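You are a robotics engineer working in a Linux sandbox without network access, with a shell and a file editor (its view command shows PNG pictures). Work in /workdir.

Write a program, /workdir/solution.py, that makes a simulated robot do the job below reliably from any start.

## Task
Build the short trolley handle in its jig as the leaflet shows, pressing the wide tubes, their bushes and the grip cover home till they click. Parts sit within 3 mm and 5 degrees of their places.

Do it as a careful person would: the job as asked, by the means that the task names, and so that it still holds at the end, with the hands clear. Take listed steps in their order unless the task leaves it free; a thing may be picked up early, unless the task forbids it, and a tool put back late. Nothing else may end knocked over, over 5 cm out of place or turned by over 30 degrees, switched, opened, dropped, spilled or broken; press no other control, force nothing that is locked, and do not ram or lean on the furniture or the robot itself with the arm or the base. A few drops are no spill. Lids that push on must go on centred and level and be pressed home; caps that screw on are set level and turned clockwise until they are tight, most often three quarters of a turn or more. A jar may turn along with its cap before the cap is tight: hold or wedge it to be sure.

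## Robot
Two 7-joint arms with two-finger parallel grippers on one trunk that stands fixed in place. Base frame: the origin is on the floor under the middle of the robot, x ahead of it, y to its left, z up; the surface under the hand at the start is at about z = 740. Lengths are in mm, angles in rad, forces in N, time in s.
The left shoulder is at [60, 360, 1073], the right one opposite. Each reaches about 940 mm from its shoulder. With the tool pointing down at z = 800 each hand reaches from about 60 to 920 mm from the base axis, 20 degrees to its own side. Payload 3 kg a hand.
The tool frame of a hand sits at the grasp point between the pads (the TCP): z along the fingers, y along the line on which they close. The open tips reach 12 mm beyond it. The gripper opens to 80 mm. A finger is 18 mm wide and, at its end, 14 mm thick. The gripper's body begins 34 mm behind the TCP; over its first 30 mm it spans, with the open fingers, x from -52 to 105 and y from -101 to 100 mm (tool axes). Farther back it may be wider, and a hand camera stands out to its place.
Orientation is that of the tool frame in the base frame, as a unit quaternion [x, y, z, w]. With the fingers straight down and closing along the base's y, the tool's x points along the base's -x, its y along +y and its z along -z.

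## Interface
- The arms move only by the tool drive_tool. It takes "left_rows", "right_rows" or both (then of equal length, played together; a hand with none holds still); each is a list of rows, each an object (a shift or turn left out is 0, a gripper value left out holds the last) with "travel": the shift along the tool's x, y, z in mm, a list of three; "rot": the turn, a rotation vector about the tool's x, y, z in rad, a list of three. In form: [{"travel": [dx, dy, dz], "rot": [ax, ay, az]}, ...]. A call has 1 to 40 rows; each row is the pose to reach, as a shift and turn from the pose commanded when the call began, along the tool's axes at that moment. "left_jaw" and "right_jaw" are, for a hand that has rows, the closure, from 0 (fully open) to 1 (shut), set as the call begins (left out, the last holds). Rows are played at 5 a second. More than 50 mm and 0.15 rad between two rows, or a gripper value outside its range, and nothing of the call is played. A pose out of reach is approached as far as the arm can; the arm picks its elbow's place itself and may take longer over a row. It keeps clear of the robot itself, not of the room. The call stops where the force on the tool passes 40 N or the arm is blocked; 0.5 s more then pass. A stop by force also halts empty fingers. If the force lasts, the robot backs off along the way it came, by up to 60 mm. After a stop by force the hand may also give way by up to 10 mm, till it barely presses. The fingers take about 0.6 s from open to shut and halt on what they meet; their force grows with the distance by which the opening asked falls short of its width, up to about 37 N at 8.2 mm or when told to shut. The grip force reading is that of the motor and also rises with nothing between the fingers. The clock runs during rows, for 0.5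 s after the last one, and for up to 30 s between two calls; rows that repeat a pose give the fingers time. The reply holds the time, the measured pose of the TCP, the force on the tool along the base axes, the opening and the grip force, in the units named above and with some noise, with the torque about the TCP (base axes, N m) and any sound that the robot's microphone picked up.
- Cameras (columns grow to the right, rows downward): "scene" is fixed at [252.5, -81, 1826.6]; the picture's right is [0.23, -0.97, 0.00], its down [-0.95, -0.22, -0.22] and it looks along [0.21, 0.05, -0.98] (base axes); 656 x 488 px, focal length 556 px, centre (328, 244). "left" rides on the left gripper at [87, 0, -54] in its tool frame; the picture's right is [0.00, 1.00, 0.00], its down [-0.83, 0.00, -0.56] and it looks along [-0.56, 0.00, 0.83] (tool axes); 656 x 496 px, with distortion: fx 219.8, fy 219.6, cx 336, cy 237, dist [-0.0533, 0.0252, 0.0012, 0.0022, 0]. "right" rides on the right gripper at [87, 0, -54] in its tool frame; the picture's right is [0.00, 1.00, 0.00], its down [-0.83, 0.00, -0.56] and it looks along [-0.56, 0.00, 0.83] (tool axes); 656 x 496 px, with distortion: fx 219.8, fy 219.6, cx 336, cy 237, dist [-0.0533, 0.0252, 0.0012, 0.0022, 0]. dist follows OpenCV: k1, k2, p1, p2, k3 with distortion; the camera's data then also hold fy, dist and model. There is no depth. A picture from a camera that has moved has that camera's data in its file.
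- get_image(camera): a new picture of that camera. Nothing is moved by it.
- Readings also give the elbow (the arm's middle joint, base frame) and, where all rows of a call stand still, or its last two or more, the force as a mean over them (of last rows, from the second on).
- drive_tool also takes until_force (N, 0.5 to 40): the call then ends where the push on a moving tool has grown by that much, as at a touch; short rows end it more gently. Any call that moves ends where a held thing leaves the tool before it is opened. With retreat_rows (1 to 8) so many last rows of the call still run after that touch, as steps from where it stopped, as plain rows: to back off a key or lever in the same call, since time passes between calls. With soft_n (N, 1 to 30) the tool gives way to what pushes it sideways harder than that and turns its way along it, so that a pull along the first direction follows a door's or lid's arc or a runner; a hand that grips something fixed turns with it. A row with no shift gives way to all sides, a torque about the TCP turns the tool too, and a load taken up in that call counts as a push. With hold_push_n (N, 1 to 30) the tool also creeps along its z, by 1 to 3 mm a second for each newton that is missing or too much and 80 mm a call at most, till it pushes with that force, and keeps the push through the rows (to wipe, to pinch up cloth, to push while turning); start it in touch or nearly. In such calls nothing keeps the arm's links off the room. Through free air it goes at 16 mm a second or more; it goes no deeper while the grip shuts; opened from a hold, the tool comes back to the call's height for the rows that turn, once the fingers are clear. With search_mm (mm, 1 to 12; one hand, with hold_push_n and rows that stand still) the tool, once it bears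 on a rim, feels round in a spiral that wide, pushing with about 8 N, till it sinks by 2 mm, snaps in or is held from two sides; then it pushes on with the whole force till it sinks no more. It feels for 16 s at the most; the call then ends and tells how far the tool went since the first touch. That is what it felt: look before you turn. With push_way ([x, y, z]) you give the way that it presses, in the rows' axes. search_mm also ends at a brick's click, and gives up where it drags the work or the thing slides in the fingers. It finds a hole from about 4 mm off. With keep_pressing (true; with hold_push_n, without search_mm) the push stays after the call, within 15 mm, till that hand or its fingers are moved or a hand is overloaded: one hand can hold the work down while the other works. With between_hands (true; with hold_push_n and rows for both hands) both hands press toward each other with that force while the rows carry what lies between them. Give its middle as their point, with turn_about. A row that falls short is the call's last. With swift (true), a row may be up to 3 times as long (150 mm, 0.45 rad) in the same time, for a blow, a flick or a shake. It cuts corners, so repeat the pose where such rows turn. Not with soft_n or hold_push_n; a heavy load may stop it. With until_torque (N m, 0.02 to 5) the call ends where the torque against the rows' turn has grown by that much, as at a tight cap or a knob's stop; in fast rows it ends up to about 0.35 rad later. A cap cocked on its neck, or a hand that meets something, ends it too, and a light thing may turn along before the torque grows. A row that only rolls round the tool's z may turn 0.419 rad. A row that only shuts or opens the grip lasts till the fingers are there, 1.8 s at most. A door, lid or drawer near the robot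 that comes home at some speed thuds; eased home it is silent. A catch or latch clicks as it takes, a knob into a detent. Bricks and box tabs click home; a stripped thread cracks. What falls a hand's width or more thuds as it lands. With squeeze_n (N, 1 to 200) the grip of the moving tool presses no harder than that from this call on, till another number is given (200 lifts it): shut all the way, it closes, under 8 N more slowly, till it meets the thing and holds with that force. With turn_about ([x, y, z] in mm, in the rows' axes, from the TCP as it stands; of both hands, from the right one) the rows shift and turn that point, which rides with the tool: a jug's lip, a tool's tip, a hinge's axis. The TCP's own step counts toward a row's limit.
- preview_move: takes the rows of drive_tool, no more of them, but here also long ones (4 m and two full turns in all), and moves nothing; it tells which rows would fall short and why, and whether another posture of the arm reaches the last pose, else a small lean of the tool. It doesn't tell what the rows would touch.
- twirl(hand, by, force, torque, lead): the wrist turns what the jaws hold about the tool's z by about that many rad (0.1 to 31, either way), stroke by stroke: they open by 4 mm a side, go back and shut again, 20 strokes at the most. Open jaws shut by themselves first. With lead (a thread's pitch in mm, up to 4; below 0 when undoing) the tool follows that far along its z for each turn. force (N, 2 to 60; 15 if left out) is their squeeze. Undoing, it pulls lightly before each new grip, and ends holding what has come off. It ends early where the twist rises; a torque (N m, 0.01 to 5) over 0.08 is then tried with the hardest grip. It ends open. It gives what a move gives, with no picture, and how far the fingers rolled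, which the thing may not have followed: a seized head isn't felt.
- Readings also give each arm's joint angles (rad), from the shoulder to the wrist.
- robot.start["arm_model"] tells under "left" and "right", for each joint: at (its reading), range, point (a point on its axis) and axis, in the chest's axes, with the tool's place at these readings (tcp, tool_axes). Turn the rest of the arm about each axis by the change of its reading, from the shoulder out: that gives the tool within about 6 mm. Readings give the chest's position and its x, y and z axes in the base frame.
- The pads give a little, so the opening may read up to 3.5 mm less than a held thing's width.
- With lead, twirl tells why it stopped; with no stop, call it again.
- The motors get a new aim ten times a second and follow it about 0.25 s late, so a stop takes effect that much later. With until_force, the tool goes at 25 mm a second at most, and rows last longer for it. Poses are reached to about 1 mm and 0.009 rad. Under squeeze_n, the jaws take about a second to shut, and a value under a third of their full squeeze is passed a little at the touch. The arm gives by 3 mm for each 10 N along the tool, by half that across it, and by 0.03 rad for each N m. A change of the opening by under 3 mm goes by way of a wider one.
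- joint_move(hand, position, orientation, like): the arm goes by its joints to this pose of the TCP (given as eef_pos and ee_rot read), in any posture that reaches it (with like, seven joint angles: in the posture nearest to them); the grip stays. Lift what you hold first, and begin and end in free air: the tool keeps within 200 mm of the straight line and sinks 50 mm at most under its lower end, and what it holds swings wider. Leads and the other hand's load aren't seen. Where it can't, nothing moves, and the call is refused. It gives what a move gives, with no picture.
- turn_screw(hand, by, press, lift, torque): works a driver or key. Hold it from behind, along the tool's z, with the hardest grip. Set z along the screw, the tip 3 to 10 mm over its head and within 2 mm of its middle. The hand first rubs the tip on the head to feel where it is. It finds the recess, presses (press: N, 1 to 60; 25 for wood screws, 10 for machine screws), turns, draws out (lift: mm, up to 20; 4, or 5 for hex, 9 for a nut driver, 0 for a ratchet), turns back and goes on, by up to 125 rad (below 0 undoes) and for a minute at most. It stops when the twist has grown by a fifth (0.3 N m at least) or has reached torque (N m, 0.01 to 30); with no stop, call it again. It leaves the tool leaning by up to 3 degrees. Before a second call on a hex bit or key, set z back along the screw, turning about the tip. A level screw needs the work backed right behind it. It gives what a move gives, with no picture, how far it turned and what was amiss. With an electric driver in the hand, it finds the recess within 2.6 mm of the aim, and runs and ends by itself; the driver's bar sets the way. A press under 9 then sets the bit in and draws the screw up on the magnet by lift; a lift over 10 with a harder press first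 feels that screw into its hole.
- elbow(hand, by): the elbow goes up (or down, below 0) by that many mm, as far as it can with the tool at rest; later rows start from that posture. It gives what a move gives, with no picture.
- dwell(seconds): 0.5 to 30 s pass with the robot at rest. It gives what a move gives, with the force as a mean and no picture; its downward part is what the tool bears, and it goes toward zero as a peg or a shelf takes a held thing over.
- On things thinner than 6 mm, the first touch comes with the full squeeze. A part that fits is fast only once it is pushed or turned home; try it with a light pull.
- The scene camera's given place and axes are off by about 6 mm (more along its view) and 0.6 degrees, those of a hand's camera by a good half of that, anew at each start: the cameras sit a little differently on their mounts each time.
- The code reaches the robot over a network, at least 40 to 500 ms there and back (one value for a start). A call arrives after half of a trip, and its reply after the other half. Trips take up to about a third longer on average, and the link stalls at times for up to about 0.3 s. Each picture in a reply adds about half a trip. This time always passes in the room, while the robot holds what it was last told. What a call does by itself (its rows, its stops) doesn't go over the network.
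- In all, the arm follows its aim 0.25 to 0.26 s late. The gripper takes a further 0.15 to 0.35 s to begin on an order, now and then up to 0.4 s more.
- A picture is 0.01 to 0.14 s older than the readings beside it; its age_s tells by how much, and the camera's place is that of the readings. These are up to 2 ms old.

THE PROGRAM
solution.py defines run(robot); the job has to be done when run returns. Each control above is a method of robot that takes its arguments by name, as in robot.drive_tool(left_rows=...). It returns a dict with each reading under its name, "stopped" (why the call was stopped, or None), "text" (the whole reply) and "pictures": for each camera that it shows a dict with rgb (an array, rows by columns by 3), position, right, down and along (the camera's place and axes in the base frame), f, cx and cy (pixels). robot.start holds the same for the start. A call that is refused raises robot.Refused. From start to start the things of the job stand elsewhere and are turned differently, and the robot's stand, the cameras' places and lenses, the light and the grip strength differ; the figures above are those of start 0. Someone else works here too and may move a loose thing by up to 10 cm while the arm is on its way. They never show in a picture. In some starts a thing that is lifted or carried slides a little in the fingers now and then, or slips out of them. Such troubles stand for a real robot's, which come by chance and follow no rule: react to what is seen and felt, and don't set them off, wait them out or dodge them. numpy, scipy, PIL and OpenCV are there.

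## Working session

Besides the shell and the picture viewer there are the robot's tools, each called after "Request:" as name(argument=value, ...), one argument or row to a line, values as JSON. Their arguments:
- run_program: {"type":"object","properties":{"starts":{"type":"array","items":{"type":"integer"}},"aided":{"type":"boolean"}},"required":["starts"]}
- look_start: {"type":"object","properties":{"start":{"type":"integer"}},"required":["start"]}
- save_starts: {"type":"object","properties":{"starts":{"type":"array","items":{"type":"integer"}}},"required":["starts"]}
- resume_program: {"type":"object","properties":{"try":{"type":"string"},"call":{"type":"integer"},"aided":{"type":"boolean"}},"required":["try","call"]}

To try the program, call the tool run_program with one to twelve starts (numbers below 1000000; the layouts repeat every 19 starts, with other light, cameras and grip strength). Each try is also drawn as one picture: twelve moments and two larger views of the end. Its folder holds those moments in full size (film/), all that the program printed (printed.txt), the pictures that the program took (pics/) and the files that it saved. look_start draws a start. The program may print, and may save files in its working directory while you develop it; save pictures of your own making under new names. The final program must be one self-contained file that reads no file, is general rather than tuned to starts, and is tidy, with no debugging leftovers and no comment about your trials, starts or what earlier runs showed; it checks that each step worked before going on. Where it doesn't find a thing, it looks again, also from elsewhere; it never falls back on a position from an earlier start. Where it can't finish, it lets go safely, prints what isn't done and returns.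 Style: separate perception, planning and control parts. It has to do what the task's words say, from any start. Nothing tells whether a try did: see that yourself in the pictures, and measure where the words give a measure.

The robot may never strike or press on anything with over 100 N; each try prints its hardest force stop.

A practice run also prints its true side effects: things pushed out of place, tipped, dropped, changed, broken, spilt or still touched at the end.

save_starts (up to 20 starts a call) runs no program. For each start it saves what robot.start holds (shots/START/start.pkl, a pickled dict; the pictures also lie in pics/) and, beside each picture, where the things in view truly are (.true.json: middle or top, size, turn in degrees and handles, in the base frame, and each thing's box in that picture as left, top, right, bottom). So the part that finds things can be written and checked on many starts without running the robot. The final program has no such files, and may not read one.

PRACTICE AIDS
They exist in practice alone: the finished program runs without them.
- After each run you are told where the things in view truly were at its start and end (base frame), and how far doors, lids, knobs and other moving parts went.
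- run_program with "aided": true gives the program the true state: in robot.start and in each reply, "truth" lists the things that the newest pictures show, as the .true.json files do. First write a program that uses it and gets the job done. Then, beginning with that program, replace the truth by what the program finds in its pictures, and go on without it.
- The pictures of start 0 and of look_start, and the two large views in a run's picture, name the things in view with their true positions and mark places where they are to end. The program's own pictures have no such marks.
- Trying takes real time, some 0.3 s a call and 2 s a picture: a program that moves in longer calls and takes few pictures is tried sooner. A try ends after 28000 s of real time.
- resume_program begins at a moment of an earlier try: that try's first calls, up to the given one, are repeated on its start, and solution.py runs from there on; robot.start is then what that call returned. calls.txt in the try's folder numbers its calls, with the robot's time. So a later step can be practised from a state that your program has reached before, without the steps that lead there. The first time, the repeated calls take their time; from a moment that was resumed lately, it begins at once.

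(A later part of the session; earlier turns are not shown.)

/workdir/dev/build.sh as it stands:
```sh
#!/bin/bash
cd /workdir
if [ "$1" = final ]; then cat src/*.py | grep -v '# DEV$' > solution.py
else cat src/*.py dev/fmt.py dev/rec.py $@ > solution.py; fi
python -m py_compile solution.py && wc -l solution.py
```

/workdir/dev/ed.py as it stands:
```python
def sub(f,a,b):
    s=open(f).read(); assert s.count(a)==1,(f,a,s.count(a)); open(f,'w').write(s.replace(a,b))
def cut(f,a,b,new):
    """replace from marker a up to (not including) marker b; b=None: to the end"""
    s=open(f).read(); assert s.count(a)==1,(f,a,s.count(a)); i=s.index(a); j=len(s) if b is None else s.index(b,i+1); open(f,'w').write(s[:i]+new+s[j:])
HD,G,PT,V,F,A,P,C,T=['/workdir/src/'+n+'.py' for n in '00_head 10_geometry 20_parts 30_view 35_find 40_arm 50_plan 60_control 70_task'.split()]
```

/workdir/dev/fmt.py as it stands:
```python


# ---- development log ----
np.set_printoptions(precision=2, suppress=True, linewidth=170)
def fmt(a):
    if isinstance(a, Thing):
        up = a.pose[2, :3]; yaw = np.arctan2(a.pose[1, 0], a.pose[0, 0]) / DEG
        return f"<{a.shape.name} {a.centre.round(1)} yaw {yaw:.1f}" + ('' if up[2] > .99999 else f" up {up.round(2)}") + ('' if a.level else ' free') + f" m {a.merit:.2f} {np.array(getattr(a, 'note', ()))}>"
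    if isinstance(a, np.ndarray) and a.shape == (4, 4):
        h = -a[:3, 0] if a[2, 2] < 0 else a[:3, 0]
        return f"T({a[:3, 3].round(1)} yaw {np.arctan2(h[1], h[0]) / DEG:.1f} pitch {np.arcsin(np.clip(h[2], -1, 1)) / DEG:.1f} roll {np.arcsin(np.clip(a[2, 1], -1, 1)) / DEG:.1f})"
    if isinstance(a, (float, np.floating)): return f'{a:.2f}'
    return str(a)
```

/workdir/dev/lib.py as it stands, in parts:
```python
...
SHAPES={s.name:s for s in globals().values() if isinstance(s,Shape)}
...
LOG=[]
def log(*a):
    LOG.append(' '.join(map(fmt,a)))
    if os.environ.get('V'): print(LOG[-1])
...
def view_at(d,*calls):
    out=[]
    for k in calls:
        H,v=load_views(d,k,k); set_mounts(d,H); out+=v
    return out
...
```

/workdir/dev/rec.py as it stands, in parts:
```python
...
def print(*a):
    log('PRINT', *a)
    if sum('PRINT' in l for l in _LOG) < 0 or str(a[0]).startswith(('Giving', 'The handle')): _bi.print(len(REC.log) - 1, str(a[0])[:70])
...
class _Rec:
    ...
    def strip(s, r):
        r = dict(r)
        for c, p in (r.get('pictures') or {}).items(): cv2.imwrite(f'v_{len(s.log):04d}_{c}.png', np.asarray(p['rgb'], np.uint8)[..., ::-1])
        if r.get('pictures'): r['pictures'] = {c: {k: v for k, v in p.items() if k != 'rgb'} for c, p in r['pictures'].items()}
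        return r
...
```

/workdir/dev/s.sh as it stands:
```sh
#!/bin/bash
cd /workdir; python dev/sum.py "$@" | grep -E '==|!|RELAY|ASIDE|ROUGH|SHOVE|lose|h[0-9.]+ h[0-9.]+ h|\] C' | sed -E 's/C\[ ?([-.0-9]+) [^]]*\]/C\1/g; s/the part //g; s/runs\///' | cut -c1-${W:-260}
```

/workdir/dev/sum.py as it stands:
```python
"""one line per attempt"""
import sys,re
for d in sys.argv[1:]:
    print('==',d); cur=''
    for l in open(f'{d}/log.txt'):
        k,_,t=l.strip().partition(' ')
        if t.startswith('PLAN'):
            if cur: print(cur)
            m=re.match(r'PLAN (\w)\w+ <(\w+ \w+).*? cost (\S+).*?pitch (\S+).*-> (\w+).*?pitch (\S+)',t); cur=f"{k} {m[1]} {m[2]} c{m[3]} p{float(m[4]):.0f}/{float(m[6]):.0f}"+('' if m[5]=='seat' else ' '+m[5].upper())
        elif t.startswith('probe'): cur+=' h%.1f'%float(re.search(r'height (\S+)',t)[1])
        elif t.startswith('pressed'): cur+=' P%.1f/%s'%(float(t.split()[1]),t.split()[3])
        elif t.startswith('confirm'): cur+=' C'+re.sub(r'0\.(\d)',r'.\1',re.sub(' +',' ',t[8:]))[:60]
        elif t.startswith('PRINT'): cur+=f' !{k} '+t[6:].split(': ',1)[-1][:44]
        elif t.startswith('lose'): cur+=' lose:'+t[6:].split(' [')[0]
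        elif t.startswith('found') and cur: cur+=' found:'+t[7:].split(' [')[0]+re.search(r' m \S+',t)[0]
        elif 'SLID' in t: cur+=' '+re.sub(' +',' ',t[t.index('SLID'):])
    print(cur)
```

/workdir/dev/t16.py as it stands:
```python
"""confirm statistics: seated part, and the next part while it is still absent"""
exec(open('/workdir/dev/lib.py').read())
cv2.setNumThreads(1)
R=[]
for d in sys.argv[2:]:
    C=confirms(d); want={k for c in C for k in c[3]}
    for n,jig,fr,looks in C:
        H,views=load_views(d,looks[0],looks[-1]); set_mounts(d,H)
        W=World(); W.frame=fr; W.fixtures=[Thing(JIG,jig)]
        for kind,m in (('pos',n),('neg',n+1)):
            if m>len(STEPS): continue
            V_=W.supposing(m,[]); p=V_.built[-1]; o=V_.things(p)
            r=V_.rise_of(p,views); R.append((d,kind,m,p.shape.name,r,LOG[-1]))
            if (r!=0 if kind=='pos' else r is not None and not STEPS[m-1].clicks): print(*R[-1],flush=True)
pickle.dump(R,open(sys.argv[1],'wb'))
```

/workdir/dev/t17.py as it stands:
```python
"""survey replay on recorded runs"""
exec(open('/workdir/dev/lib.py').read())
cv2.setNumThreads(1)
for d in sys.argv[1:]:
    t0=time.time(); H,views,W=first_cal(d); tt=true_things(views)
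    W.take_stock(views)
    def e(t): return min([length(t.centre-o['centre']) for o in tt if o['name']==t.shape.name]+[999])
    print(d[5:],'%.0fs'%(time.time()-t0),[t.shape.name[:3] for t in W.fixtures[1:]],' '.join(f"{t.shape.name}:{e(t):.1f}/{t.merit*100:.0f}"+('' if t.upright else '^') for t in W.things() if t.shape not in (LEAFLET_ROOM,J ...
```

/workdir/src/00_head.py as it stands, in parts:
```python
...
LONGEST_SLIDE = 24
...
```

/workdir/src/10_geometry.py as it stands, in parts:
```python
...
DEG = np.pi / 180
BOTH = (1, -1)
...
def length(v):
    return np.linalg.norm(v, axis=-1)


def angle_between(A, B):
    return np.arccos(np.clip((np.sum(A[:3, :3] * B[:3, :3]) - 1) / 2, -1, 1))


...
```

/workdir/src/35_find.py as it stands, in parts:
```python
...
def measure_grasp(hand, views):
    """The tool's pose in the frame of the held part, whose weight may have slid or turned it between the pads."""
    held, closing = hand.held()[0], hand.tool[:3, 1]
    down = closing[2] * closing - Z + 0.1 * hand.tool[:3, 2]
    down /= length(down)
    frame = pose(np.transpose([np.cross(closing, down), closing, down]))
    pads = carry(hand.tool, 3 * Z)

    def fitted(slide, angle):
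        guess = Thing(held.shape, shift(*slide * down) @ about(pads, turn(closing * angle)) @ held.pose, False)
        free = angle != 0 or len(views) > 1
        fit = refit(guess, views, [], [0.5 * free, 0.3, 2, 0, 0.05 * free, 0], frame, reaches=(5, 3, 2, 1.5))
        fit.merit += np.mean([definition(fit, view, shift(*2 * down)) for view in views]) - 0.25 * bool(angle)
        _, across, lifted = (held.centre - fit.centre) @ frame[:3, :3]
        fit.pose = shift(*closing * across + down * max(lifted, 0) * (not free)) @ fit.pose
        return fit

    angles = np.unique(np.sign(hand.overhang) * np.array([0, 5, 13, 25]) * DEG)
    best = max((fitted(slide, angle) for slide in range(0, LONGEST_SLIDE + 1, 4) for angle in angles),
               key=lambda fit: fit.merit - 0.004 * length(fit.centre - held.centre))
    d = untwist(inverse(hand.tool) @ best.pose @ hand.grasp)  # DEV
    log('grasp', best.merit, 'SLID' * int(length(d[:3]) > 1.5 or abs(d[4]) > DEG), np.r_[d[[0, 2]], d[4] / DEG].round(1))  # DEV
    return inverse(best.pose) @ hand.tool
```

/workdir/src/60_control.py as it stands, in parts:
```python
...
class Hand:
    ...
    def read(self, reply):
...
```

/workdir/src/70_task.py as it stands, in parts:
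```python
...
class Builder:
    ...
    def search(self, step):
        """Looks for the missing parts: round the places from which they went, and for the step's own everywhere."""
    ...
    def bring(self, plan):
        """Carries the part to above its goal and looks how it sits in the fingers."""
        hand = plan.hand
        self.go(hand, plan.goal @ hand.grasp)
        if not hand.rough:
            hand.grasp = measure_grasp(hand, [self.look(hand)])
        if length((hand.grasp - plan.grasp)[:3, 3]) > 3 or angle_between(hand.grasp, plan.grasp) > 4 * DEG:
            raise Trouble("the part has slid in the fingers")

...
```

```bash
cd /workdir && for x in "023_start36 130 139" "022_start11 276 287" "023_start24 432 442"; do set -- $x; echo "== $1"; awk -v a=$2 -v b=$3 '$1>=a && $1<=b' runs/$1/log.txt | grep -E 'GRIP|grasp|PLAN' | cut -c1-330; done; grep -h SLID runs/0[12][0-9]*/log.txt | wc -l; grep -h -B0 SLID runs/02*/log.txt runs/019*/log.txt | awk '{$1="";$2="";print}' | tr '\n' ';'
```

```text
== 023_start36
 134 GRIP wide tube left [[-0.0, 1.0, -0.0, -0.0], [0.99446, -0.0, 0.10514, 0.31555], [0.10514, 0.0, -0.99446, 54.5], [0.0, 0.0, 0.0, 1.0]]
 137 grasp 0.81 SLID [-2.3 23.8 -0. ]
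 137 PLAN left <wide tube [584.7 118.9 882.4] yaw 90.0 free m 0.00 []> cost 0.09 w 27.80 43.80 T([584.6 118.8 920.8] yaw 0.0 pitch -6.0 roll 0.1) -> seat T([585.6 119.3 844.4] yaw -0.1 pitch -6.0 roll 0.0) None
 139 grasp 0.79  [-0.  0.  0.]
== 022_start11
 281 GRIP narrow tube right [[0.99999, -0.0, -0.00333, 0.26479], [0.0, -1.0, -0.0, 0.0], [-0.00333, -0.0, -0.99999, 111.23118], [0.0, 0.0, 0.0, 1.0]]
 284 grasp 0.33  [-0.  0.  0.]
== 023_start24
 437 GRIP push rod right [[0.64747, -0.70711, 0.28423, -1.46956], [-0.64747, -0.70711, -0.28423, 1.46956], [0.40196, -0.0, -0.91566, 91.49012], [0.0, 0.0, 0.0, 1.0]]
 440 grasp 1.02 SLID [-3.9  9.9 -0. ]
 440 PLAN right <push rod [ 584.6   69.3 1016.2] yaw -45.4 free m 0.00 []> cost 1.05 w 4.80 20.80 T([ 584.8   71.8 1066.1] yaw 89.7 pitch -23.7 roll 0.2) -> seat T([584.8  72.6 935.2] yaw 89.7 pitch -23.7 roll -0.0) None
 442 grasp 0.99  [ 0. -0.  0.]
62
  0.69 SLID [-0.8 1.9 0. ]; ;  0.27 SLID [ 0. 1.7 -0. ]; ;  0.63 SLID [-0.2 1.7 -0. ]; ;  0.69 SLID [-1.8 4.3 -0. ]; ;  0.74 SLID [-0. 1.6 0. ]; ;  0.67 SLID [-0. -1.9 -0. ]; ;  0.66 SLID [-0. 2. -0.]; ;  0.60 SLID [0. 3. 0.]; ;  0.51 SLID [0. 0.3 2.5]; ;  0.50 SLID [ 0.2 17.5 0. ]; ;  0.59 SLID [-0.4 4.1 -0. ]; ;  0.52 SLID [ 0.2 2.5 -0. ]; ;  0.61 SLID [3. 0.4 0. ]; ;  0.53 SLID [ 0.5 -0.1 -2. ]; ;  0.51 SLID [0. 3.3 0. ]; ;  0.72 SLID [-0. 1.9 0. ]; ;  0.61 SLID [ 0.2 1.7 -0. ]; ;  1.02 SLID [-3.9 9.9 -0. ]; ;  0.65 SLID [ 1.8 0.2 -1.7]; ;  0.81 SLID [-2.3 23.8 -0. ]; ;  1.16 SLID [ 0. 4.4 -0. ]; ;  0.52 SLID [-1.3 4.9 25.4]; ;  0.34 SLID [-0. 2.2 6.3]; ;  0.37 SLID [-0.4 -0.6 3.6]; ;  0.53 SLID [-1.4 5.2 25.5]; ;  0.39 SLID [-0.3 2. 14.3]; ;  0.37 SLID [ 0.1 -0.7 -4.6]; ;  0.53 SLID [-1.4 5.1 25.7]; ;  0.43 SLID [0.4 2. 4.5]; ;  0.54 SLID [-1.4 4.6 25.7]; ;  0.37 SLID [ 0.9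 2.3 -0. ]; ;  0.44 SLID [-1.4 -0.1 14.9]; ;  0.26 SLID [ 4.4 6.1 10.6]; ;  0.31 SLID [ 3.2 4.1 -10.7]; ;  0.63 SLID [-0. 4.8 0. ]; ;  0.47 SLID [-1.2 3.3 0. ]; ;  0.62 SLID [-0. 2.3 -0. ]; ;  0.49 SLID [-0.9 1. 13.9]; ;  0.36 SLID [ 0.4 2.1 -0. ]; ;  0.54 SLID [-0.6 2.3 8.9]; ;  0.06 SLID [-0.7 5.2 24.8]; ;  0.12 SLID [-1.8 8.2 25.7]; ;  0.69 SLID [-0.1 4.5 0. ]; ;  0.51 SLID [ 0. 2.5 -0. ]; ;  0.74 SLID [ 4. 10.8 0. ]; ;  0.75 SLID [ 3.3 9.2 -0. ];
```

```bash
cd /workdir && awk '$1>=139 && $1<=200' runs/023_start36/log.txt | cut -c1-170 | head -70
```

```text
 139    . look left
 139 grasp 0.79  [-0.  0.  0.]
 140    . 293s l 17 T([586.2 119.4 870.8] yaw -0.1 pitch -6.0 roll 0.1) e [0.6 0.1 1.4] F [-0.5  0.4 -0.2] w 27.80 {'until_force': 4}  
 141    . 294s l 3 T([586.3 118.9 866.9] yaw -0.1 pitch -6.0 roll 0.1) e [ 0.7 -0.4  0.5] F [ 0.   0.4 -0.3] w 27.80 {'until_force': 4}  
 142    . 296s l 14 T([586.3 119.2 860.7] yaw -0.1 pitch -6.0 roll 0.1) e [ 0.5 -0.  18.6] F [ 0.5 -1.2  0.8] w 27.80 {'until_force': 3, 'soft_n': 2} stopped in row 7 (le
 143    . 297s l 10 T([586.3 119.2 860.6] yaw -0.1 pitch -6.0 roll 0.2) e [ 0.   0.  18.4] F [-0.8  1.   0.7] w 27.80 {'until_force': 6, 'soft_n': 2} stopped in row 4 (le
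 144    . 299s l 10 T([587.7 118.6 860. ] yaw -0.1 pitch -6.2 roll 0.2) e [ 1.4 -0.6 17.9] F [0.5 0.2 0.1] w 27.80 {'until_force': 10, 'soft_n': 2} stopped in row 5 (left
 144 probe [0. 0.] height 15.55 at [ 2.06 -0.75] clicks 0
 145    . 300s l 3 T([588.  117.9 866. ] yaw -0.1 pitch -6.2 roll 0.2) e [ 0.3 -0.7 -0.4] F [-0.1  0.3 -0.1] w 27.80   
 146    . 301s l 2 T([585.2 120.  866.3] yaw -0.1 pitch -6.2 roll 0.2) e [ 0.   0.2 -0.1] F [-0.8  0.7 -0.8] w 27.80 {'until_force': 4}  
 147    . 303s l 14 T([585.3 120.2 859.9] yaw -0.1 pitch -6.2 roll 0.2) e [ 0.1  0.4 18. ] F [0.1 0.6 0.7] w 27.80 {'until_force': 3, 'soft_n': 2} stopped in row 7 (left 
 148    . 304s l 9 T([585.4 120.2 859.7] yaw -0.1 pitch -6.2 roll 0.2) e [ 0.1  0.  16.8] F [-0.2  0.1  0.8] w 27.80 {'until_force': 6, 'soft_n': 2} stopped in row 4 (lef
 149    . 306s l 9 T([586.  119.9 859.5] yaw -0.1 pitch -6.2 roll 0.2) e [ 0.6 -0.3 16.8] F [-0.3  0.3  0.4] w 27.80 {'until_force': 10, 'soft_n': 2} stopped in row 4 (le
 149 probe [-0.44  0.41] height 15.05 at [0.36 0.55] clicks 0
 150    . 307s l 3 T([586.3 119.9 865.8] yaw -0.1 pitch -6.2 roll 0.2) e [ 0.3  0.  -0.6] F [ 0.5 -0.4 -0.2] w 27.80   
 151    . 308s l 2 T([586.3 119.9 865.8] yaw -0.1 pitch -6.2 roll 0.2) e [ 0.6  1.4 -0.6] F [-0.2  0.6 -1.5] w 27.80 {'until_force': 4}  
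 152    . 309s l 2 T([586.2 118.9 867.1] yaw -0.1 pitch -6.2 roll 0.2) e [0.5 0.4 0.7] F [ 0.7  0.6 -0.5] w 27.80   
 153    . 311s l 14 T([585.8 118.7 859.6] yaw -0.1 pitch -6.2 roll 0.2) e [-0.1  0.1 17.5] F [-0.6  0.   0. ] w 27.80 {'until_force': 3, 'soft_n': 2} stopped in row 8 (le
 154    . 313s l 9 T([585.9 118.6 859.5] yaw -0.1 pitch -6.2 roll 0.2) e [ 0.1 -0.1 16.9] F [0.  0.6 0.6] w 27.80 {'until_force': 6, 'soft_n': 2} stopped in row 4 (left h
 155    . 314s l 9 T([586.5 118.8 859. ] yaw -0.1 pitch -6.2 roll 0.2) e [ 0.6  0.2 16.5] F [-0.2 -0.1  0.3] w 27.80 {'until_force': 10, 'soft_n': 2} stopped in row 4 (le
 155 probe [ 0.07 -0.85] height 14.55 at [ 0.86 -0.55] clicks 0
 156    . 316s l 3 T([586.6 118.6 866.4] yaw -0.1 pitch -6.2 roll 0.2) e [ 0.1 -0.2 -0. ] F [-0.5  1.  -0.8] w 27.80   
 157    . 317s l 2 T([587.3 119.8 867.2] yaw -0.1 pitch -6.2 roll 0.2) e [ 1.  -0.4  0.8] F [ 0.3 -0.2 -0.9] w 27.80 {'until_force': 4}  
 158    . 318s l 2 T([587.2 120.7 867.2] yaw -0.1 pitch -6.2 roll 0.2) e [0.9 0.5 0.8] F [-1.3 -0.3 -0.4] w 27.80   
 159    . 319s l 2 T([586.  120.5 867.1] yaw -0.1 pitch -6.2 roll 0.2) e [-0.3  0.3  0.7] F [-0.8 -1.  -0.1] w 27.80   
 160    . 321s l 14 T([586.2 120.1 859.5] yaw -0.1 pitch -6.2 roll 0.1) e [ 0.  -0.2 17.4] F [-0.1 -0.6  0.5] w 27.80 {'until_force': 3, 'soft_n': 2} stopped in row 9 (le
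 161    . 322s l 9 T([586.5 120.  859.4] yaw -0.1 pitch -6.2 roll 0.2) e [ 0.3 -0.1 16.9] F [0.2 0.4 1. ] w 27.80 {'until_force': 6, 'soft_n': 2} stopped in row 4 (left h
 162    . 324s l 9 T([587.5 119.8 858.6] yaw -0.1 pitch -6.2 roll 0.2) e [ 1.  -0.2 16.2] F [-0.8  0.2  0.5] w 27.80 {'until_force': 10, 'soft_n': 2} stopped in row 5 (le
 162 probe [0.63 0.82] height 14.15 at [1.86 0.45] clicks 0
 163    . 325s l 3 T([587.8 119.3 866. ] yaw -0.1 pitch -6.2 roll 0.2) e [ 0.3 -0.5 -0.4] F [-0.2  0.3  0.3] w 27.80   
 164    . 326s l 3 T([583.9 118.4 866.3] yaw -0.1 pitch -6.2 roll 0.2) e [-0.6 -0.7 -0.1] F [-0.2  0.  -0.6] w 27.80 {'until_force': 4}  
 165    . 329s l 14 T([584.4 118.4 859.3] yaw -0.1 pitch -6.2 roll 0.2) e [ 0.1 -0.5 17.4] F [-0.3  0.   0.6] w 27.70 {'until_force': 3, 'soft_n': 2} stopped in row 8 (le
 166    . 330s l 9 T([584.5 118.4 859.2] yaw -0.1 pitch -6.2 roll 0.2) e [ 0.1  0.  16.9] F [ 0.2 -0.7  1.2] w 27.50 {'until_force': 6, 'soft_n': 2} stopped in row 4 (lef
 167    . 331s l 9 T([584.7 118.3 859.1] yaw -0.1 pitch -6.2 roll 0.2) e [ 0.2 -0.1 16.9] F [-0.1 -0.7  0.9] w 27.50 {'until_force': 10, 'soft_n': 2} stopped in row 4 (le
 167 probe [-1.18 -0.21] height 14.65 at [-0.94 -1.05] clicks 0
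 168    . 333s l 3 T([584.8 118.3 866.1] yaw -0.1 pitch -6.2 roll 0.2) e [ 0.1  0.  -0.3] F [-0.7 -0.4 -0.3] w 27.50   
 169    . 334s l 2 T([587.4 118.8 865.9] yaw -0.1 pitch -6.2 roll 0.2) e [ 0.6  0.2 -0.5] F [-0.4 -0.2 -0.3] w 27.50 {'until_force': 4}  
 170    . 336s l 13 T([587.3 118.8 858.4] yaw -0.1 pitch -6.2 roll 0.2) e [ 0.3  0.1 15.1] F [0.2 0.9 0.4] w 27.50 {'until_force': 3, 'soft_n': 2} stopped in row 8 (left 
 171    . 337s l 8 T([587.4 118.7 858.2] yaw -0.1 pitch -6.2 roll 0.2) e [ 0.1 -0.1 15.3] F [0.1 0.4 0.6] w 27.50 {'until_force': 6, 'soft_n': 2} stopped in row 4 (left h
 172    . 338s l 8 T([587.9 118.9 857.9] yaw -0.2 pitch -6.4 roll 0.1) e [ 0.5  0.2 15.2] F [ 0.7 -0.1  1. ] w 27.50 {'until_force': 10, 'soft_n': 2} stopped in row 4 (le
 172 probe [ 1.13 -0.72] height 13.45 at [ 2.26 -0.45] clicks 0
 173    . 340s l 3 T([588.6 119.1 866.4] yaw -0.1 pitch -6.4 roll 0.1) e [ 0.7  0.2 -0. ] F [-0.5 -0.3  0.4] w 27.50   
 174    . 341s l 3 T([586.3 119.9 866.7] yaw -0.1 pitch -6.4 roll 0.1) e [ 1.  -0.9  0.3] F [ 0.4  0.6 -0.5] w 27.50 {'until_force': 4}  
 175    . 342s l 2 T([586.3 119.9 866.6] yaw -0.1 pitch -6.4 roll 0.1) e [ 1.  -0.9  0.2] F [-0.4  0.7  0.1] w 27.50   
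 176    . 343s l 2 T([585.8 121.1 866.4] yaw -0.1 pitch -6.4 roll 0.1) e [ 0.5  0.3 -0. ] F [ 0.2 -0.5 -0.1] w 27.50   
 177    . 345s l 14 T([586.1 120.3 858.3] yaw -0.1 pitch -6.4 roll 0.1) e [ 0.7 -0.6 16.4] F [ 0.   0.2 -0.1] w 27.50 {'until_force': 3, 'soft_n': 2} stopped in row 9 (le
 178    . 347s l 8 T([586.4 120.2 858.3] yaw -0.1 pitch -6.4 roll 0.1) e [ 0.3 -0.1 15.5] F [-0.1 -0.8  1.2] w 27.50 {'until_force': 6, 'soft_n': 2} stopped in row 3 (lef
 179    . 348s l 8 T([587.4 119.9 858. ] yaw -0.2 pitch -6.4 roll 0.1) e [ 1.  -0.3 15.2] F [0.8 0.1 0.8] w 27.50 {'until_force': 10, 'soft_n': 2} stopped in row 4 (left 
 179 probe [-0.38  1.42] height 13.55 at [1.76 0.55] clicks 0
 180    . 349s l 3 T([586.8 119.7 865.9] yaw -0.1 pitch -6.4 roll 0.1) e [-0.6 -0.2 -0.5] F [ 0.2 -0.4 -0.4] w 27.50   
 181    . 350s l 2 T([584.1 118.2 867.1] yaw -0.1 pitch -6.4 roll 0.1) e [-0.8  0.3  0.7] F [0.9 0.8 0.4] w 27.50 {'until_force': 4}  
 182    . 351s l 2 T([584.5 118.1 866.6] yaw -0.1 pitch -6.4 roll 0.1) e [-0.4  0.2  0.2] F [0.2 0.8 0.1] w 27.50   
 183    . 354s l 14 T([584.9 118.1 858.7] yaw -0.1 pitch -6.3 roll 0.1) e [ 0.1  0.1 16.7] F [ 1.   0.1 -0.1] w 27.50 {'until_force': 3, 'soft_n': 2} stopped in row 8 (le
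 184    . 355s l 9 T([585.4 118.  858.5] yaw -0.1 pitch -6.4 roll 0.1) e [ 0.5 -0.1 16.8] F [ 0.1 -0.1  1.5] w 27.50 {'until_force': 6, 'soft_n': 2} stopped in row 4 (lef
 185    . 356s l 9 T([586.2 117.8 858.4] yaw -0.3 pitch -6.7 roll 0.1) e [ 0.8 -0.2 16.9] F [-0.6 -0.1  1.1] w 27.50 {'until_force': 10, 'soft_n': 2} stopped in row 5 (le
 185 probe [-0.73 -1.41] height 13.95 at [ 0.56 -1.55] clicks 0
 186    . 358s l 3 T([587.3 117.6 866.5] yaw -0.2 pitch -6.7 roll 0.1) e [ 1.1 -0.2  0.1] F [-0.5  0.1  0.1] w 27.50   
 187    . 359s l 2 T([588.4 119.1 866.5] yaw -0.2 pitch -6.7 roll 0.1) e [ 1.2 -0.8  0.1] F [0.  0.8 0.5] w 27.50 {'until_force': 4}  
 188    . 360s l 2 T([587.  119.8 866.3] yaw -0.2 pitch -6.7 roll 0.1) e [-0.2 -0.1 -0.1] F [ 0.   0.6 -0.8] w 27.50   
 189    . 362s l 14 T([587.4 119.5 857.9] yaw -0.2 pitch -6.7 roll 0.1) e [ 0.2 -0.4 16. ] F [0.2 0.  0.8] w 27.50 {'until_force': 3, 'soft_n': 2} stopped in row 8 (left 
 190    . 363s l 8 T([587.9 119.4 857.7] yaw -0.2 pitch -6.7 roll 0.1) e [ 0.5 -0.1 15.3] F [0.3 0.  0.8] w 27.50 {'until_force': 6, 'soft_n': 2} stopped in row 3 (left h
 191    . 364s l 8 T([589.1 119.2 857.6] yaw -0.2 pitch -6.7 roll 0.1) e [ 1.2 -0.2 15.4] F [ 0.3 -0.2  2.1] w 27.50 {'until_force': 10, 'soft_n': 2} stopped in row 4 (le
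 191 probe [1.59 0.58] height 13.15 at [ 3.46 -0.15] clicks 0
 192    . 366s l 3 T([588.5 118.3 866.7] yaw -0.2 pitch -6.7 roll 0.1) e [-0.6 -0.9  0.3] F [ 0.2  0.5 -0.5] w 27.50   
 193    . 367s l 3 T([583.4 120.2 866.4] yaw -0.2 pitch -6.7 roll 0.1) e [-0.6  0.2 -0. ] F [ 0.1 -0.2  0.6] w 27.50 {'until_force': 4}  
 194    . 369s l 14 T([583.7 120.3 858.8] yaw -0.2 pitch -6.7 roll 0.1) e [-0.1  0.2 16.9] F [0.3 0.3 1.5] w 27.50 {'until_force': 3, 'soft_n': 2} stopped in row 8 (left 
 195    . 370s l 9 T([583.9 120.3 858.8] yaw -0.2 pitch -6.7 roll 0.1) e [ 0.2  0.  17. ] F [ 0.  -0.2  0.5] w 27.50 {'until_force': 6, 'soft_n': 2} stopped in row 4 (lef
 196    . 372s l 9 T([584.6 120.  858.4] yaw -0.3 pitch -6.9 roll 0.1) e [ 0.7 -0.3 16.6] F [0.  0.5 0.8] w 27.50 {'until_force': 10, 'soft_n': 2} stopped in row 5 (left 
 196 probe [-1.66  0.69] height 13.95 at [-1.04  0.65] clicks 0
 197    . 373s l 3 T([584.3 120.  865.9] yaw -0.3 pitch -6.9 roll 0.1) e [-0.3  0.  -0.5] F [-0.4 -0.8  0.3] w 27.60   
```

```bash
cd /workdir && python - <<'E'
exec(open('dev/ed.py').read())
sub(T,'''        if length((hand.grasp - plan.grasp)[:3, 3]) > 3 or angle_between(hand.grasp, plan.grasp) > 4 * DEG:
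            raise''','''        slide = length((hand.grasp - plan.grasp)[:3, 3])
        if slide > 3 or angle_between(hand.grasp, plan.grasp) > 4 * DEG:
            hand.rough |= bool(plan.step and plan.step.clicks and slide > LONGEST_SLIDE / 2)
            raise''')
sub(F,'''    angles = np.unique(np.sign(hand.overhang) * np.array([0, 5, 13, 25]) * DEG)
''','''    angles = np.unique(np.outer(BOTH if hand.balks else hand.overhang, (0, 5, 13, 25))) * DEG
''')
sub(F,'''for view in views]) - 0.25 * bool(angle)
''','''for view in views])
        fit.merit -= bool(angle) * (0.1 if hand.balks else 0.25)
''')
E
cat > dev/t20.py <<'E'
"""measure_grasp with free rotation (as after a balk) on unmoved parts: false rotations"""
exec(open('/workdir/dev/lib.py').read())
for d in sys.argv[1:]:
    g=None; out=[]
    for l in open(f'{d}/log.txt'):
        k,_,t=l.strip().partition(' ')
        if t.startswith('GRIP'): m=re.match(r'GRIP (\w+ \w+) (\w+) (.*)',t); g=(int(k),SHAPES[m[1]],np.array(eval(m[3])))
        if t.startswith('grasp') and g:
            v0,v=view_at(d,g[0],int(k)); h=v.hand; h.tool=v.tool; h.load,h.grasp=g[1:]; h.balks=1
            measure_grasp(h,[v]); x=re.search(r'\[.*',LOG[-1])[0]
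            if 'SLID' in LOG[-1] or h.overhang: out.append(f'{k} {g[1].name} {"O" if h.overhang else ""}{x}')
            g=None
    print(d,*out,flush=True)
E
time (python dev/t20.py runs/023_start{24,30} > /tmp/a13 & python dev/t20.py runs/023_start{36,42} > /tmp/b13; wait; cat /tmp/a13 /tmp/b13)
python - <<'E'
import glob,collections
C=collections.defaultdict(list)
for f in sorted(glob.glob('/workdir/runs/0[12]*/log.txt')):
    if f.split('/')[-2][:3]<'017': continue
    n=0
    for l in open(f):
        if ' PLAN ' in l: name=l.split('<')[1].split(' [')[0]; n=0
        if ' probe ' in l: n+=1
        if ' pressed ' in l: C[name].append(n)
for k,v in C.items(): print(k,sorted(collections.Counter(v).items()))
E
```

```text
runs/023_start24 440 push rod [-4.4 11.   0. ]
runs/023_start30 434 return spring [0.5 5.5 0. ]
runs/023_start36 86 foot bracket [-0.4  0.8  1.2] 137 wide tube [-2.3 23.8  0. ]
runs/023_start42 358 grip shell [0.  4.4 0. ]
foot bracket [(1, 33), (2, 3), (4, 1), (10, 1)]
wide tube [(1, 64), (2, 4), (3, 6), (5, 2), (7, 1), (8, 1), (11, 1), (15, 1)]
guide bush [(1, 35), (2, 15), (3, 4), (4, 2), (5, 8), (6, 2), (11, 1)]
narrow tube [(1, 55), (2, 1)]
top bezel [(1, 24)]
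grip shell [(1, 23), (3, 1)]
return spring [(1, 46), (3, 1)]
push rod [(1, 45)]
button bar [(1, 22)]
grip cover [(1, 22)]
real	0m36.026s
user	1m9.772s
sys	0m0.509s
```

```bash
cd /workdir && (python dev/t16.py /tmp/x1.pkl runs/023_start{24,30,36} > /tmp/a & python dev/t16.py /tmp/x2.pkl runs/023_start{42,44} runs/022_start{4,6} > /tmp/b; wait; cat /tmp/a /tmp/b); (python dev/t17.py runs/023* runs/022_start11 > /tmp/a & python dev/t17.py runs/022_start{4,6,17,23,25} > /tmp/b; wait; cat /tmp/a /tmp/b); dev/build.sh; rm -rf keep/src_024; cp -r src keep/src_024; df -h /workdir | tail -1; du -sh runs
```

```text
runs/023_start42 neg 6 narrow tube 0 confirm [0.24 0.15 0.17 0.21 0.18 0.12 0.05 0.02]
023_start24 33s ['roo', 'tub', 'spr']  MISSING [] 3915
023_start30 27s ['roo', 'tub', 'spr']  MISSING [] 2103
023_start36 32s ['roo', 'tub', 'spr'] spring stand:999.0/78 MISSING ['wide tube'] 3983
023_start42 27s ['roo', 'tub', 'spr']  MISSING ['wide tube'] 2487
023_start44 28s ['roo', 'tub', 'spr'] spring stand:999.0/64 MISSING [] 3572
022_start11 27s ['roo', 'tub', 'spr']  MISSING [] 2616
022_start4 27s ['roo', 'tub', 'spr']  MISSING ['wide tube'] 3037
022_start6 29s ['roo', 'tub', 'spr']  MISSING [] 3580
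022_start17 32s ['roo', 'tub', 'spr'] spring stand:999.0/76 return spring:3.8/60 MISSING ['wide tube'] 4059
022_start23 28s ['roo', 'tub', 'spr']  MISSING ['wide tube', 'return spring'] 2788
022_start25 28s ['roo', 'tub', 'spr']  MISSING [] 3368
2349 solution.py
/dev/vda        252G  7.8G   74G  10% /
5.7G	runs
```

Request:
run_program(
  starts=[44,52,58,64,66],
  aided=true,
)

```text
start 44: the program ran to its end; ended at 906 s after 449 calls; force stops 0; side effects: none; picture: runs/024_start44/film.png
truly, at the start (base frame, mm): foot bracket middle [514.0, 313.0, 757.0], turned 100.0 degrees; top bezel middle [619.0, 428.0, 746.0], turned -92.0 degrees; grip shell middle [781.0, 242.0, 762.0], turned 89.0 degrees; button bar middle [517.0, -177.0, 750.0], turned -72.0 degrees; narrow tube middle [679.0, -111.0, 808.0], turned -96.0 degrees; push rod middle [673.0, -171.0, 800.0], turned -96.0 degrees; return spring middle [497.0, 97.0, 751.0], turned -175.0 degrees; narrow tube middle [739.0, -118.0, 808.0], turned -96.0 degrees; push rod middle [733.0, -177.0, 800.0], turned -96.0 degrees; return spring middle [846.0, 5.0, 751.0], turned 19.0 degrees; grip cover middle [709.0, 335.0, 749.0], turned 100.0 degrees; wide tube middle [822.0, -65.0, 780.0], turned -14.0 degrees; guide bush middle [609.0, -292.0, 751.0], turned 126.0 degrees; wide tube middle [833.0, 165.0, 780.0], turned 176.0 degrees; guide bush middle [749.0, 82.0, 751.0], turned -49.0 degrees; spring stand middle [595.0, -202.0, 748.0], turned -90.0 degrees
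truly, at the end (base frame, mm): foot bracket middle [636.0, 150.0, 767.0], turned 90.0 degrees; top bezel middle [636.0, 150.0, 854.0], turned -90.0 degrees; grip shell middle [636.0, 150.0, 896.0], turned 90.0 degrees; button bar middle [636.0, 149.0, 922.0], turned -90.0 degrees; narrow tube middle [636.0, 220.0, 826.0], turned -90.0 degrees; narrow tube middle [636.0, 80.0, 826.0], turned -90.0 degrees; grip cover middle [636.0, 150.0, 914.0], turned 90.0 degrees; wide tube middle [636.0, 220.0, 806.0], turned 90.0 degrees; guide bush middle [636.0, 220.0, 849.0], turned 90.0 degrees; wide tube middle [636.0, 80.0, 806.0], turned 91.0 degrees; guide bush middle [636.0, 80.0, 849.0], turned -90.0 degrees
449 The handle is built.
450 calls, real 658 s, robot 495 s, cpu 108 s, 541 MB

start 52: the program ran to its end; ended at 1265 s after 660 calls; force stops 0; side effects: none; picture: runs/024_start52/film.png
truly, at the start (base frame, mm): foot bracket middle [409.0, 374.0, 757.0], turned -98.0 degrees; top bezel middle [508.0, 340.0, 746.0], turned -90.0 degrees; grip shell middle [636.0, 345.0, 762.0], turned -91.0 degrees; button bar middle [495.0, -191.0, 750.0], turned -8.0 degrees; narrow tube middle [624.0, -194.0, 808.0], turned -90.0 degrees; push rod middle [624.0, -254.0, 800.0], turned -90.0 degrees; return spring middle [431.0, -466.0, 751.0], turned -81.0 degrees; narrow tube middle [684.0, -193.0, 808.0], turned -90.0 degrees; push rod middle [684.0, -253.0, 800.0], turned -90.0 degrees; return spring middle [510.0, -440.0, 751.0], turned 0.0 degrees; grip cover middle [709.0, 193.0, 749.0], turned -97.0 degrees; wide tube middle [644.0, -340.0, 755.0], turned 166.0 degrees; guide bush middle [570.0, -341.0, 751.0], turned -156.0 degrees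; wide tube middle [658.0, 15.0, 780.0], turned 30.0 degrees; guide bush middle [675.0, -355.0, 751.0], turned 171.0 degrees; spring stand middle [495.0, -302.0, 748.0], turned -90.0 degrees
truly, at the end (base frame, mm): foot bracket middle [535.0, 50.0, 767.0], turned -90.0 degrees; top bezel middle [536.0, 50.0, 854.0], turned -90.0 degrees; grip shell middle [535.0, 50.0, 896.0], turned -90.0 degrees; button bar middle [495.0, -191.0, 750.0], turned -8.0 degrees; narrow tube middle [535.0, -20.0, 826.0], turned -90.0 degrees; push rod middle [538.0, 45.0, 769.0], turned -156.0 degrees; return spring middle [535.0, 80.0, 901.0], turned -26.0 degrees; narrow tube middle [535.0, 120.0, 826.0], turned -90.0 degrees; push rod middle [536.0, -20.0, 858.0], turned -45.0 degrees; return spring middle [535.0, 20.0, 901.0], turned 36.0 degrees; grip cover middle [709.0, 193.0, 749.0], turned -97.0 degrees; wide tube middle [535.0, 120.0, 806.0], turned -91.0 degrees; guide bush middle [535.0, 120.0, 849.0], turned -90.0 degrees; wide tube middle [535.0, -20.0, 806.0], turned 90.0 degrees; guide bush middle [535.0, -20.0, 849.0], turned 90.0 degrees
656 Giving up: the push rod could not be fitted
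661 calls, real 949 s, robot 711 s, cpu 180 s, 520 MB

start 58: the program ran to its end; ended at 978 s after 466 calls; force stops 0; side effects: none; picture: runs/024_start58/film.png
truly, at the start (base frame, mm): foot bracket middle [503.0, 475.0, 757.0], turned -95.0 degrees; top bezel middle [594.0, 476.0, 746.0], turned -85.0 degrees; grip shell middle [663.0, 481.0, 762.0], turned -87.0 degrees; button bar middle [801.0, -263.0, 750.0], turned -134.0 degrees; narrow tube middle [711.0, -67.0, 808.0], turned -83.0 degrees; push rod middle [718.0, -126.0, 800.0], turned -83.0 degrees; return spring middle [583.0, -38.0, 751.0], turned -164.0 degrees; narrow tube middle [770.0, -60.0, 808.0], turned -83.0 degrees; push rod middle [777.0, -119.0, 800.0], turned -83.0 degrees; return spring middle [815.0, 112.0, 751.0], turned -149.0 degrees; grip cover middle [808.0, 365.0, 749.0], turned -89.0 degrees; wide tube middle [599.0, 22.0, 750.0], turned -82.0 degrees; guide bush middle [524.0, 302.0, 751.0], turned 48.0 degrees; wide tube middle [530.0, 241.0, 780.0], turned -151.0 degrees; guide bush middle [525.0, -290.0, 751.0], turned 58.0 degrees; spring stand middle [595.0, -152.0, 748.0], turned -90.0 degrees
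truly, at the end (base frame, mm): foot bracket middle [636.0, 200.0, 767.0], turned -90.0 degrees; top bezel middle [636.0, 201.0, 854.0], turned -90.0 degrees; grip shell middle [636.0, 200.0, 896.0], turned -90.0 degrees; button bar middle [636.0, 200.0, 922.0], turned -90.0 degrees; narrow tube middle [636.0, 270.0, 826.0], turned -90.0 degrees; narrow tube middle [636.0, 130.0, 826.0], turned -90.0 degrees; grip cover middle [636.0, 200.0, 914.0], turned -90.0 degrees; wide tube middle [636.0, 130.0, 806.0], turned -90.0 degrees; guide bush middle [636.0, 270.0, 849.0], turned 90.0 degrees; wide tube middle [636.0, 270.0, 806.0], turned -90.0 degrees; guide bush middle [636.0, 130.0, 849.0], turned 90.0 degrees
466 The handle is built.
467 calls, real 670 s, robot 522 s, cpu 92 s, 484 MB

start 64: the program ran to its end; ended at 1031 s after 521 calls; force stops 0; side effects: none; picture: runs/024_start64/film.png
truly, at the start (base frame, mm): foot bracket middle [514.0, 402.0, 757.0], turned -87.0 degrees; top bezel middle [590.0, 443.0, 746.0], turned 83.0 degrees; grip shell middle [667.0, 355.0, 762.0], turned -89.0 degrees; button bar middle [516.0, -85.0, 750.0], turned 94.0 degrees; narrow tube middle [713.0, -146.0, 808.0], turned -72.0 degrees; push rod middle [731.0, -203.0, 800.0], turned -72.0 degrees; return spring middle [535.0, -207.0, 751.0], turned 10.0 degrees; narrow tube middle [770.0, -128.0, 808.0], turned -72.0 degrees; push rod middle [788.0, -185.0, 800.0], turned -72.0 degrees; return spring middle [551.0, 26.0, 751.0], turned -168.0 degrees; grip cover middle [857.0, 269.0, 749.0], turned 30.0 degrees; wide tube middle [600.0, -106.0, 780.0], turned -90.0 degrees; guide bush middle [486.0, 66.0, 751.0], turned 47.0 degrees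; wide tube middle [529.0, 126.0, 750.0], turned 83.0 degrees; guide bush middle [610.0, -366.0, 751.0], turned -116.0 degrees; spring stand middle [595.0, -252.0, 748.0], turned -90.0 degrees
truly, at the end (base frame, mm): foot bracket middle [635.0, 99.0, 767.0], turned -90.0 degrees; top bezel middle [635.0, 99.0, 854.0], turned 90.0 degrees; grip shell middle [636.0, 99.0, 896.0], turned -90.0 degrees; button bar middle [635.0, 99.0, 922.0], turned 90.0 degrees; narrow tube middle [636.0, 29.0, 826.0], turned -90.0 degrees; grip cover middle [636.0, 99.0, 914.0], turned -90.0 degrees; wide tube middle [635.0, 29.0, 806.0], turned -90.0 degrees; guide bush middle [635.0, 29.0, 849.0], turned 90.0 degrees; wide tube middle [635.0, 169.0, 806.0], turned -90.0 degrees
521 The handle is built.
522 calls, real 742 s, robot 571 s, cpu 117 s, 639 MB

start 66: the program ran to its end; ended at 1052 s after 545 calls; force stops 0; side effects: none; picture: runs/024_start66/film.png
truly, at the start (base frame, mm): foot bracket middle [470.0, 420.0, 757.0], turned 95.0 degrees; top bezel middle [463.0, 148.0, 746.0], turned 113.0 degrees; grip shell middle [585.0, 243.0, 762.0], turned -72.0 degrees; button bar middle [523.0, -90.0, 750.0], turned -78.0 degrees; narrow tube middle [628.0, -277.0, 808.0], turned -89.0 degrees; push rod middle [630.0, -337.0, 800.0], turned -89.0 degrees; return spring middle [696.0, -49.0, 751.0], turned -171.0 degrees; narrow tube middle [688.0, -276.0, 808.0], turned -89.0 degrees; push rod middle [690.0, -336.0, 800.0], turned -89.0 degrees; return spring middle [778.0, -279.0, 751.0], turned -179.0 degrees; grip cover middle [737.0, 304.0, 749.0], turned -68.0 degrees; wide tube middle [445.0, -160.0, 780.0], turned 49.0 degrees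; guide bush middle [459.0, -34.0, 751.0], turned 168.0 degrees; wide tube middle [755.0, -142.0, 780.0], turned 143.0 degrees; guide bush middle [833.0, -225.0, 751.0], turned 90.0 degrees; tube stand middle [658.0, -273.0, 755.0], turned -89.0 degrees
truly, at the end (base frame, mm): foot bracket middle [585.0, 0.0, 767.0], turned 90.0 degrees; top bezel middle [585.0, -1.0, 854.0], turned 89.0 degrees; grip shell middle [585.0, -1.0, 896.0], turned -90.0 degrees; button bar middle [586.0, -1.0, 922.0], turned -90.0 degrees; narrow tube middle [585.0, -71.0, 826.0], turned -90.0 degrees; narrow tube middle [586.0, 69.0, 826.0], turned -90.0 degrees; grip cover middle [585.0, -1.0, 914.0], turned -90.0 degrees; wide tube middle [585.0, -70.0, 806.0], turned 90.0 degrees; guide bush middle [585.0, 70.0, 849.0], turned 90.0 degrees; wide tube middle [585.0, 70.0, 806.0], turned 90.0 degrees; guide bush middle [585.0, -70.0, 849.0], turned 90.0 degrees
545 The handle is built.
546 calls, real 787 s, robot 597 s, cpu 151 s, 539 MB
```

```bash
cd /workdir; bash dev/s.sh runs/024*
```

```text
== 024_start44
296 r return spring c5.30 p-24/-24 ASIDE found:return spring m 0.62
424 l grip cover c0.30 p6/6 h0.9 P-0.1/1 C.6 !449 The handle is built.
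== 024_start52
180 r guide bush c0.77 p-0/-0 h6.2 h7.7 h6.2 h7.5 h6.1 h7.2 h7.5 h-0.5 P-0.5/1 C.67
402 r push rod c2.08 p-24/-24 !416 slipped out of the fingers found:push rod m 0.72 lose:push rod !432 is not to be found, or not to be go found:push rod m 0.75 lose:push rod !448 is not to be found, or not to be go found:push rod m 0.72 lose:push rod !464 is 
== 024_start58
442 l grip cover c0.27 p-0/-0 h0.6 P-0.5/1 C.85 !466 The handle is built.
== 024_start64
131 r wide tube c4.90 p-45/45 lose:wide tube !138 is not where it was found:wide tube m 0.78
316 l grip shell c0.31 p-0/-0 !331 slipped out of the fingers found:grip shell m 0.61
497 l grip cover c6.59 p-0/-0 h1.2 P0.3/1 C.82 !521 The handle is built.
== 024_start66
77 l button bar c2.01 p-0/-0 ASIDE lose:button bar !85 is not where it was found:button bar m 0.75
131 r wide tube c0.48 p-6/-6 SLID [-1.9 19.9 -0. ] !148 has slid in the fingers
148 r wide tube c0.05 p-6/-6 ASIDE found:wide tube m 0.79
217 r guide bush c0.36 p-0/-0 h7.7 h6.8 h7.2 h8.2 h0.3 P0.2/1 C.78
255 l guide bush c0.51 p-0/-0 SLID [-0. 3.8 -0. ] !269 has slid in the fingers
366 l grip shell c0.43 p-0/-0 SLID [-0. 5.3 0. ] !383 has slid in the fingers
520 l grip cover c0.23 p-0/-0 h0.5 P-0.4/1 C.83 !545 The handle is built.
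```

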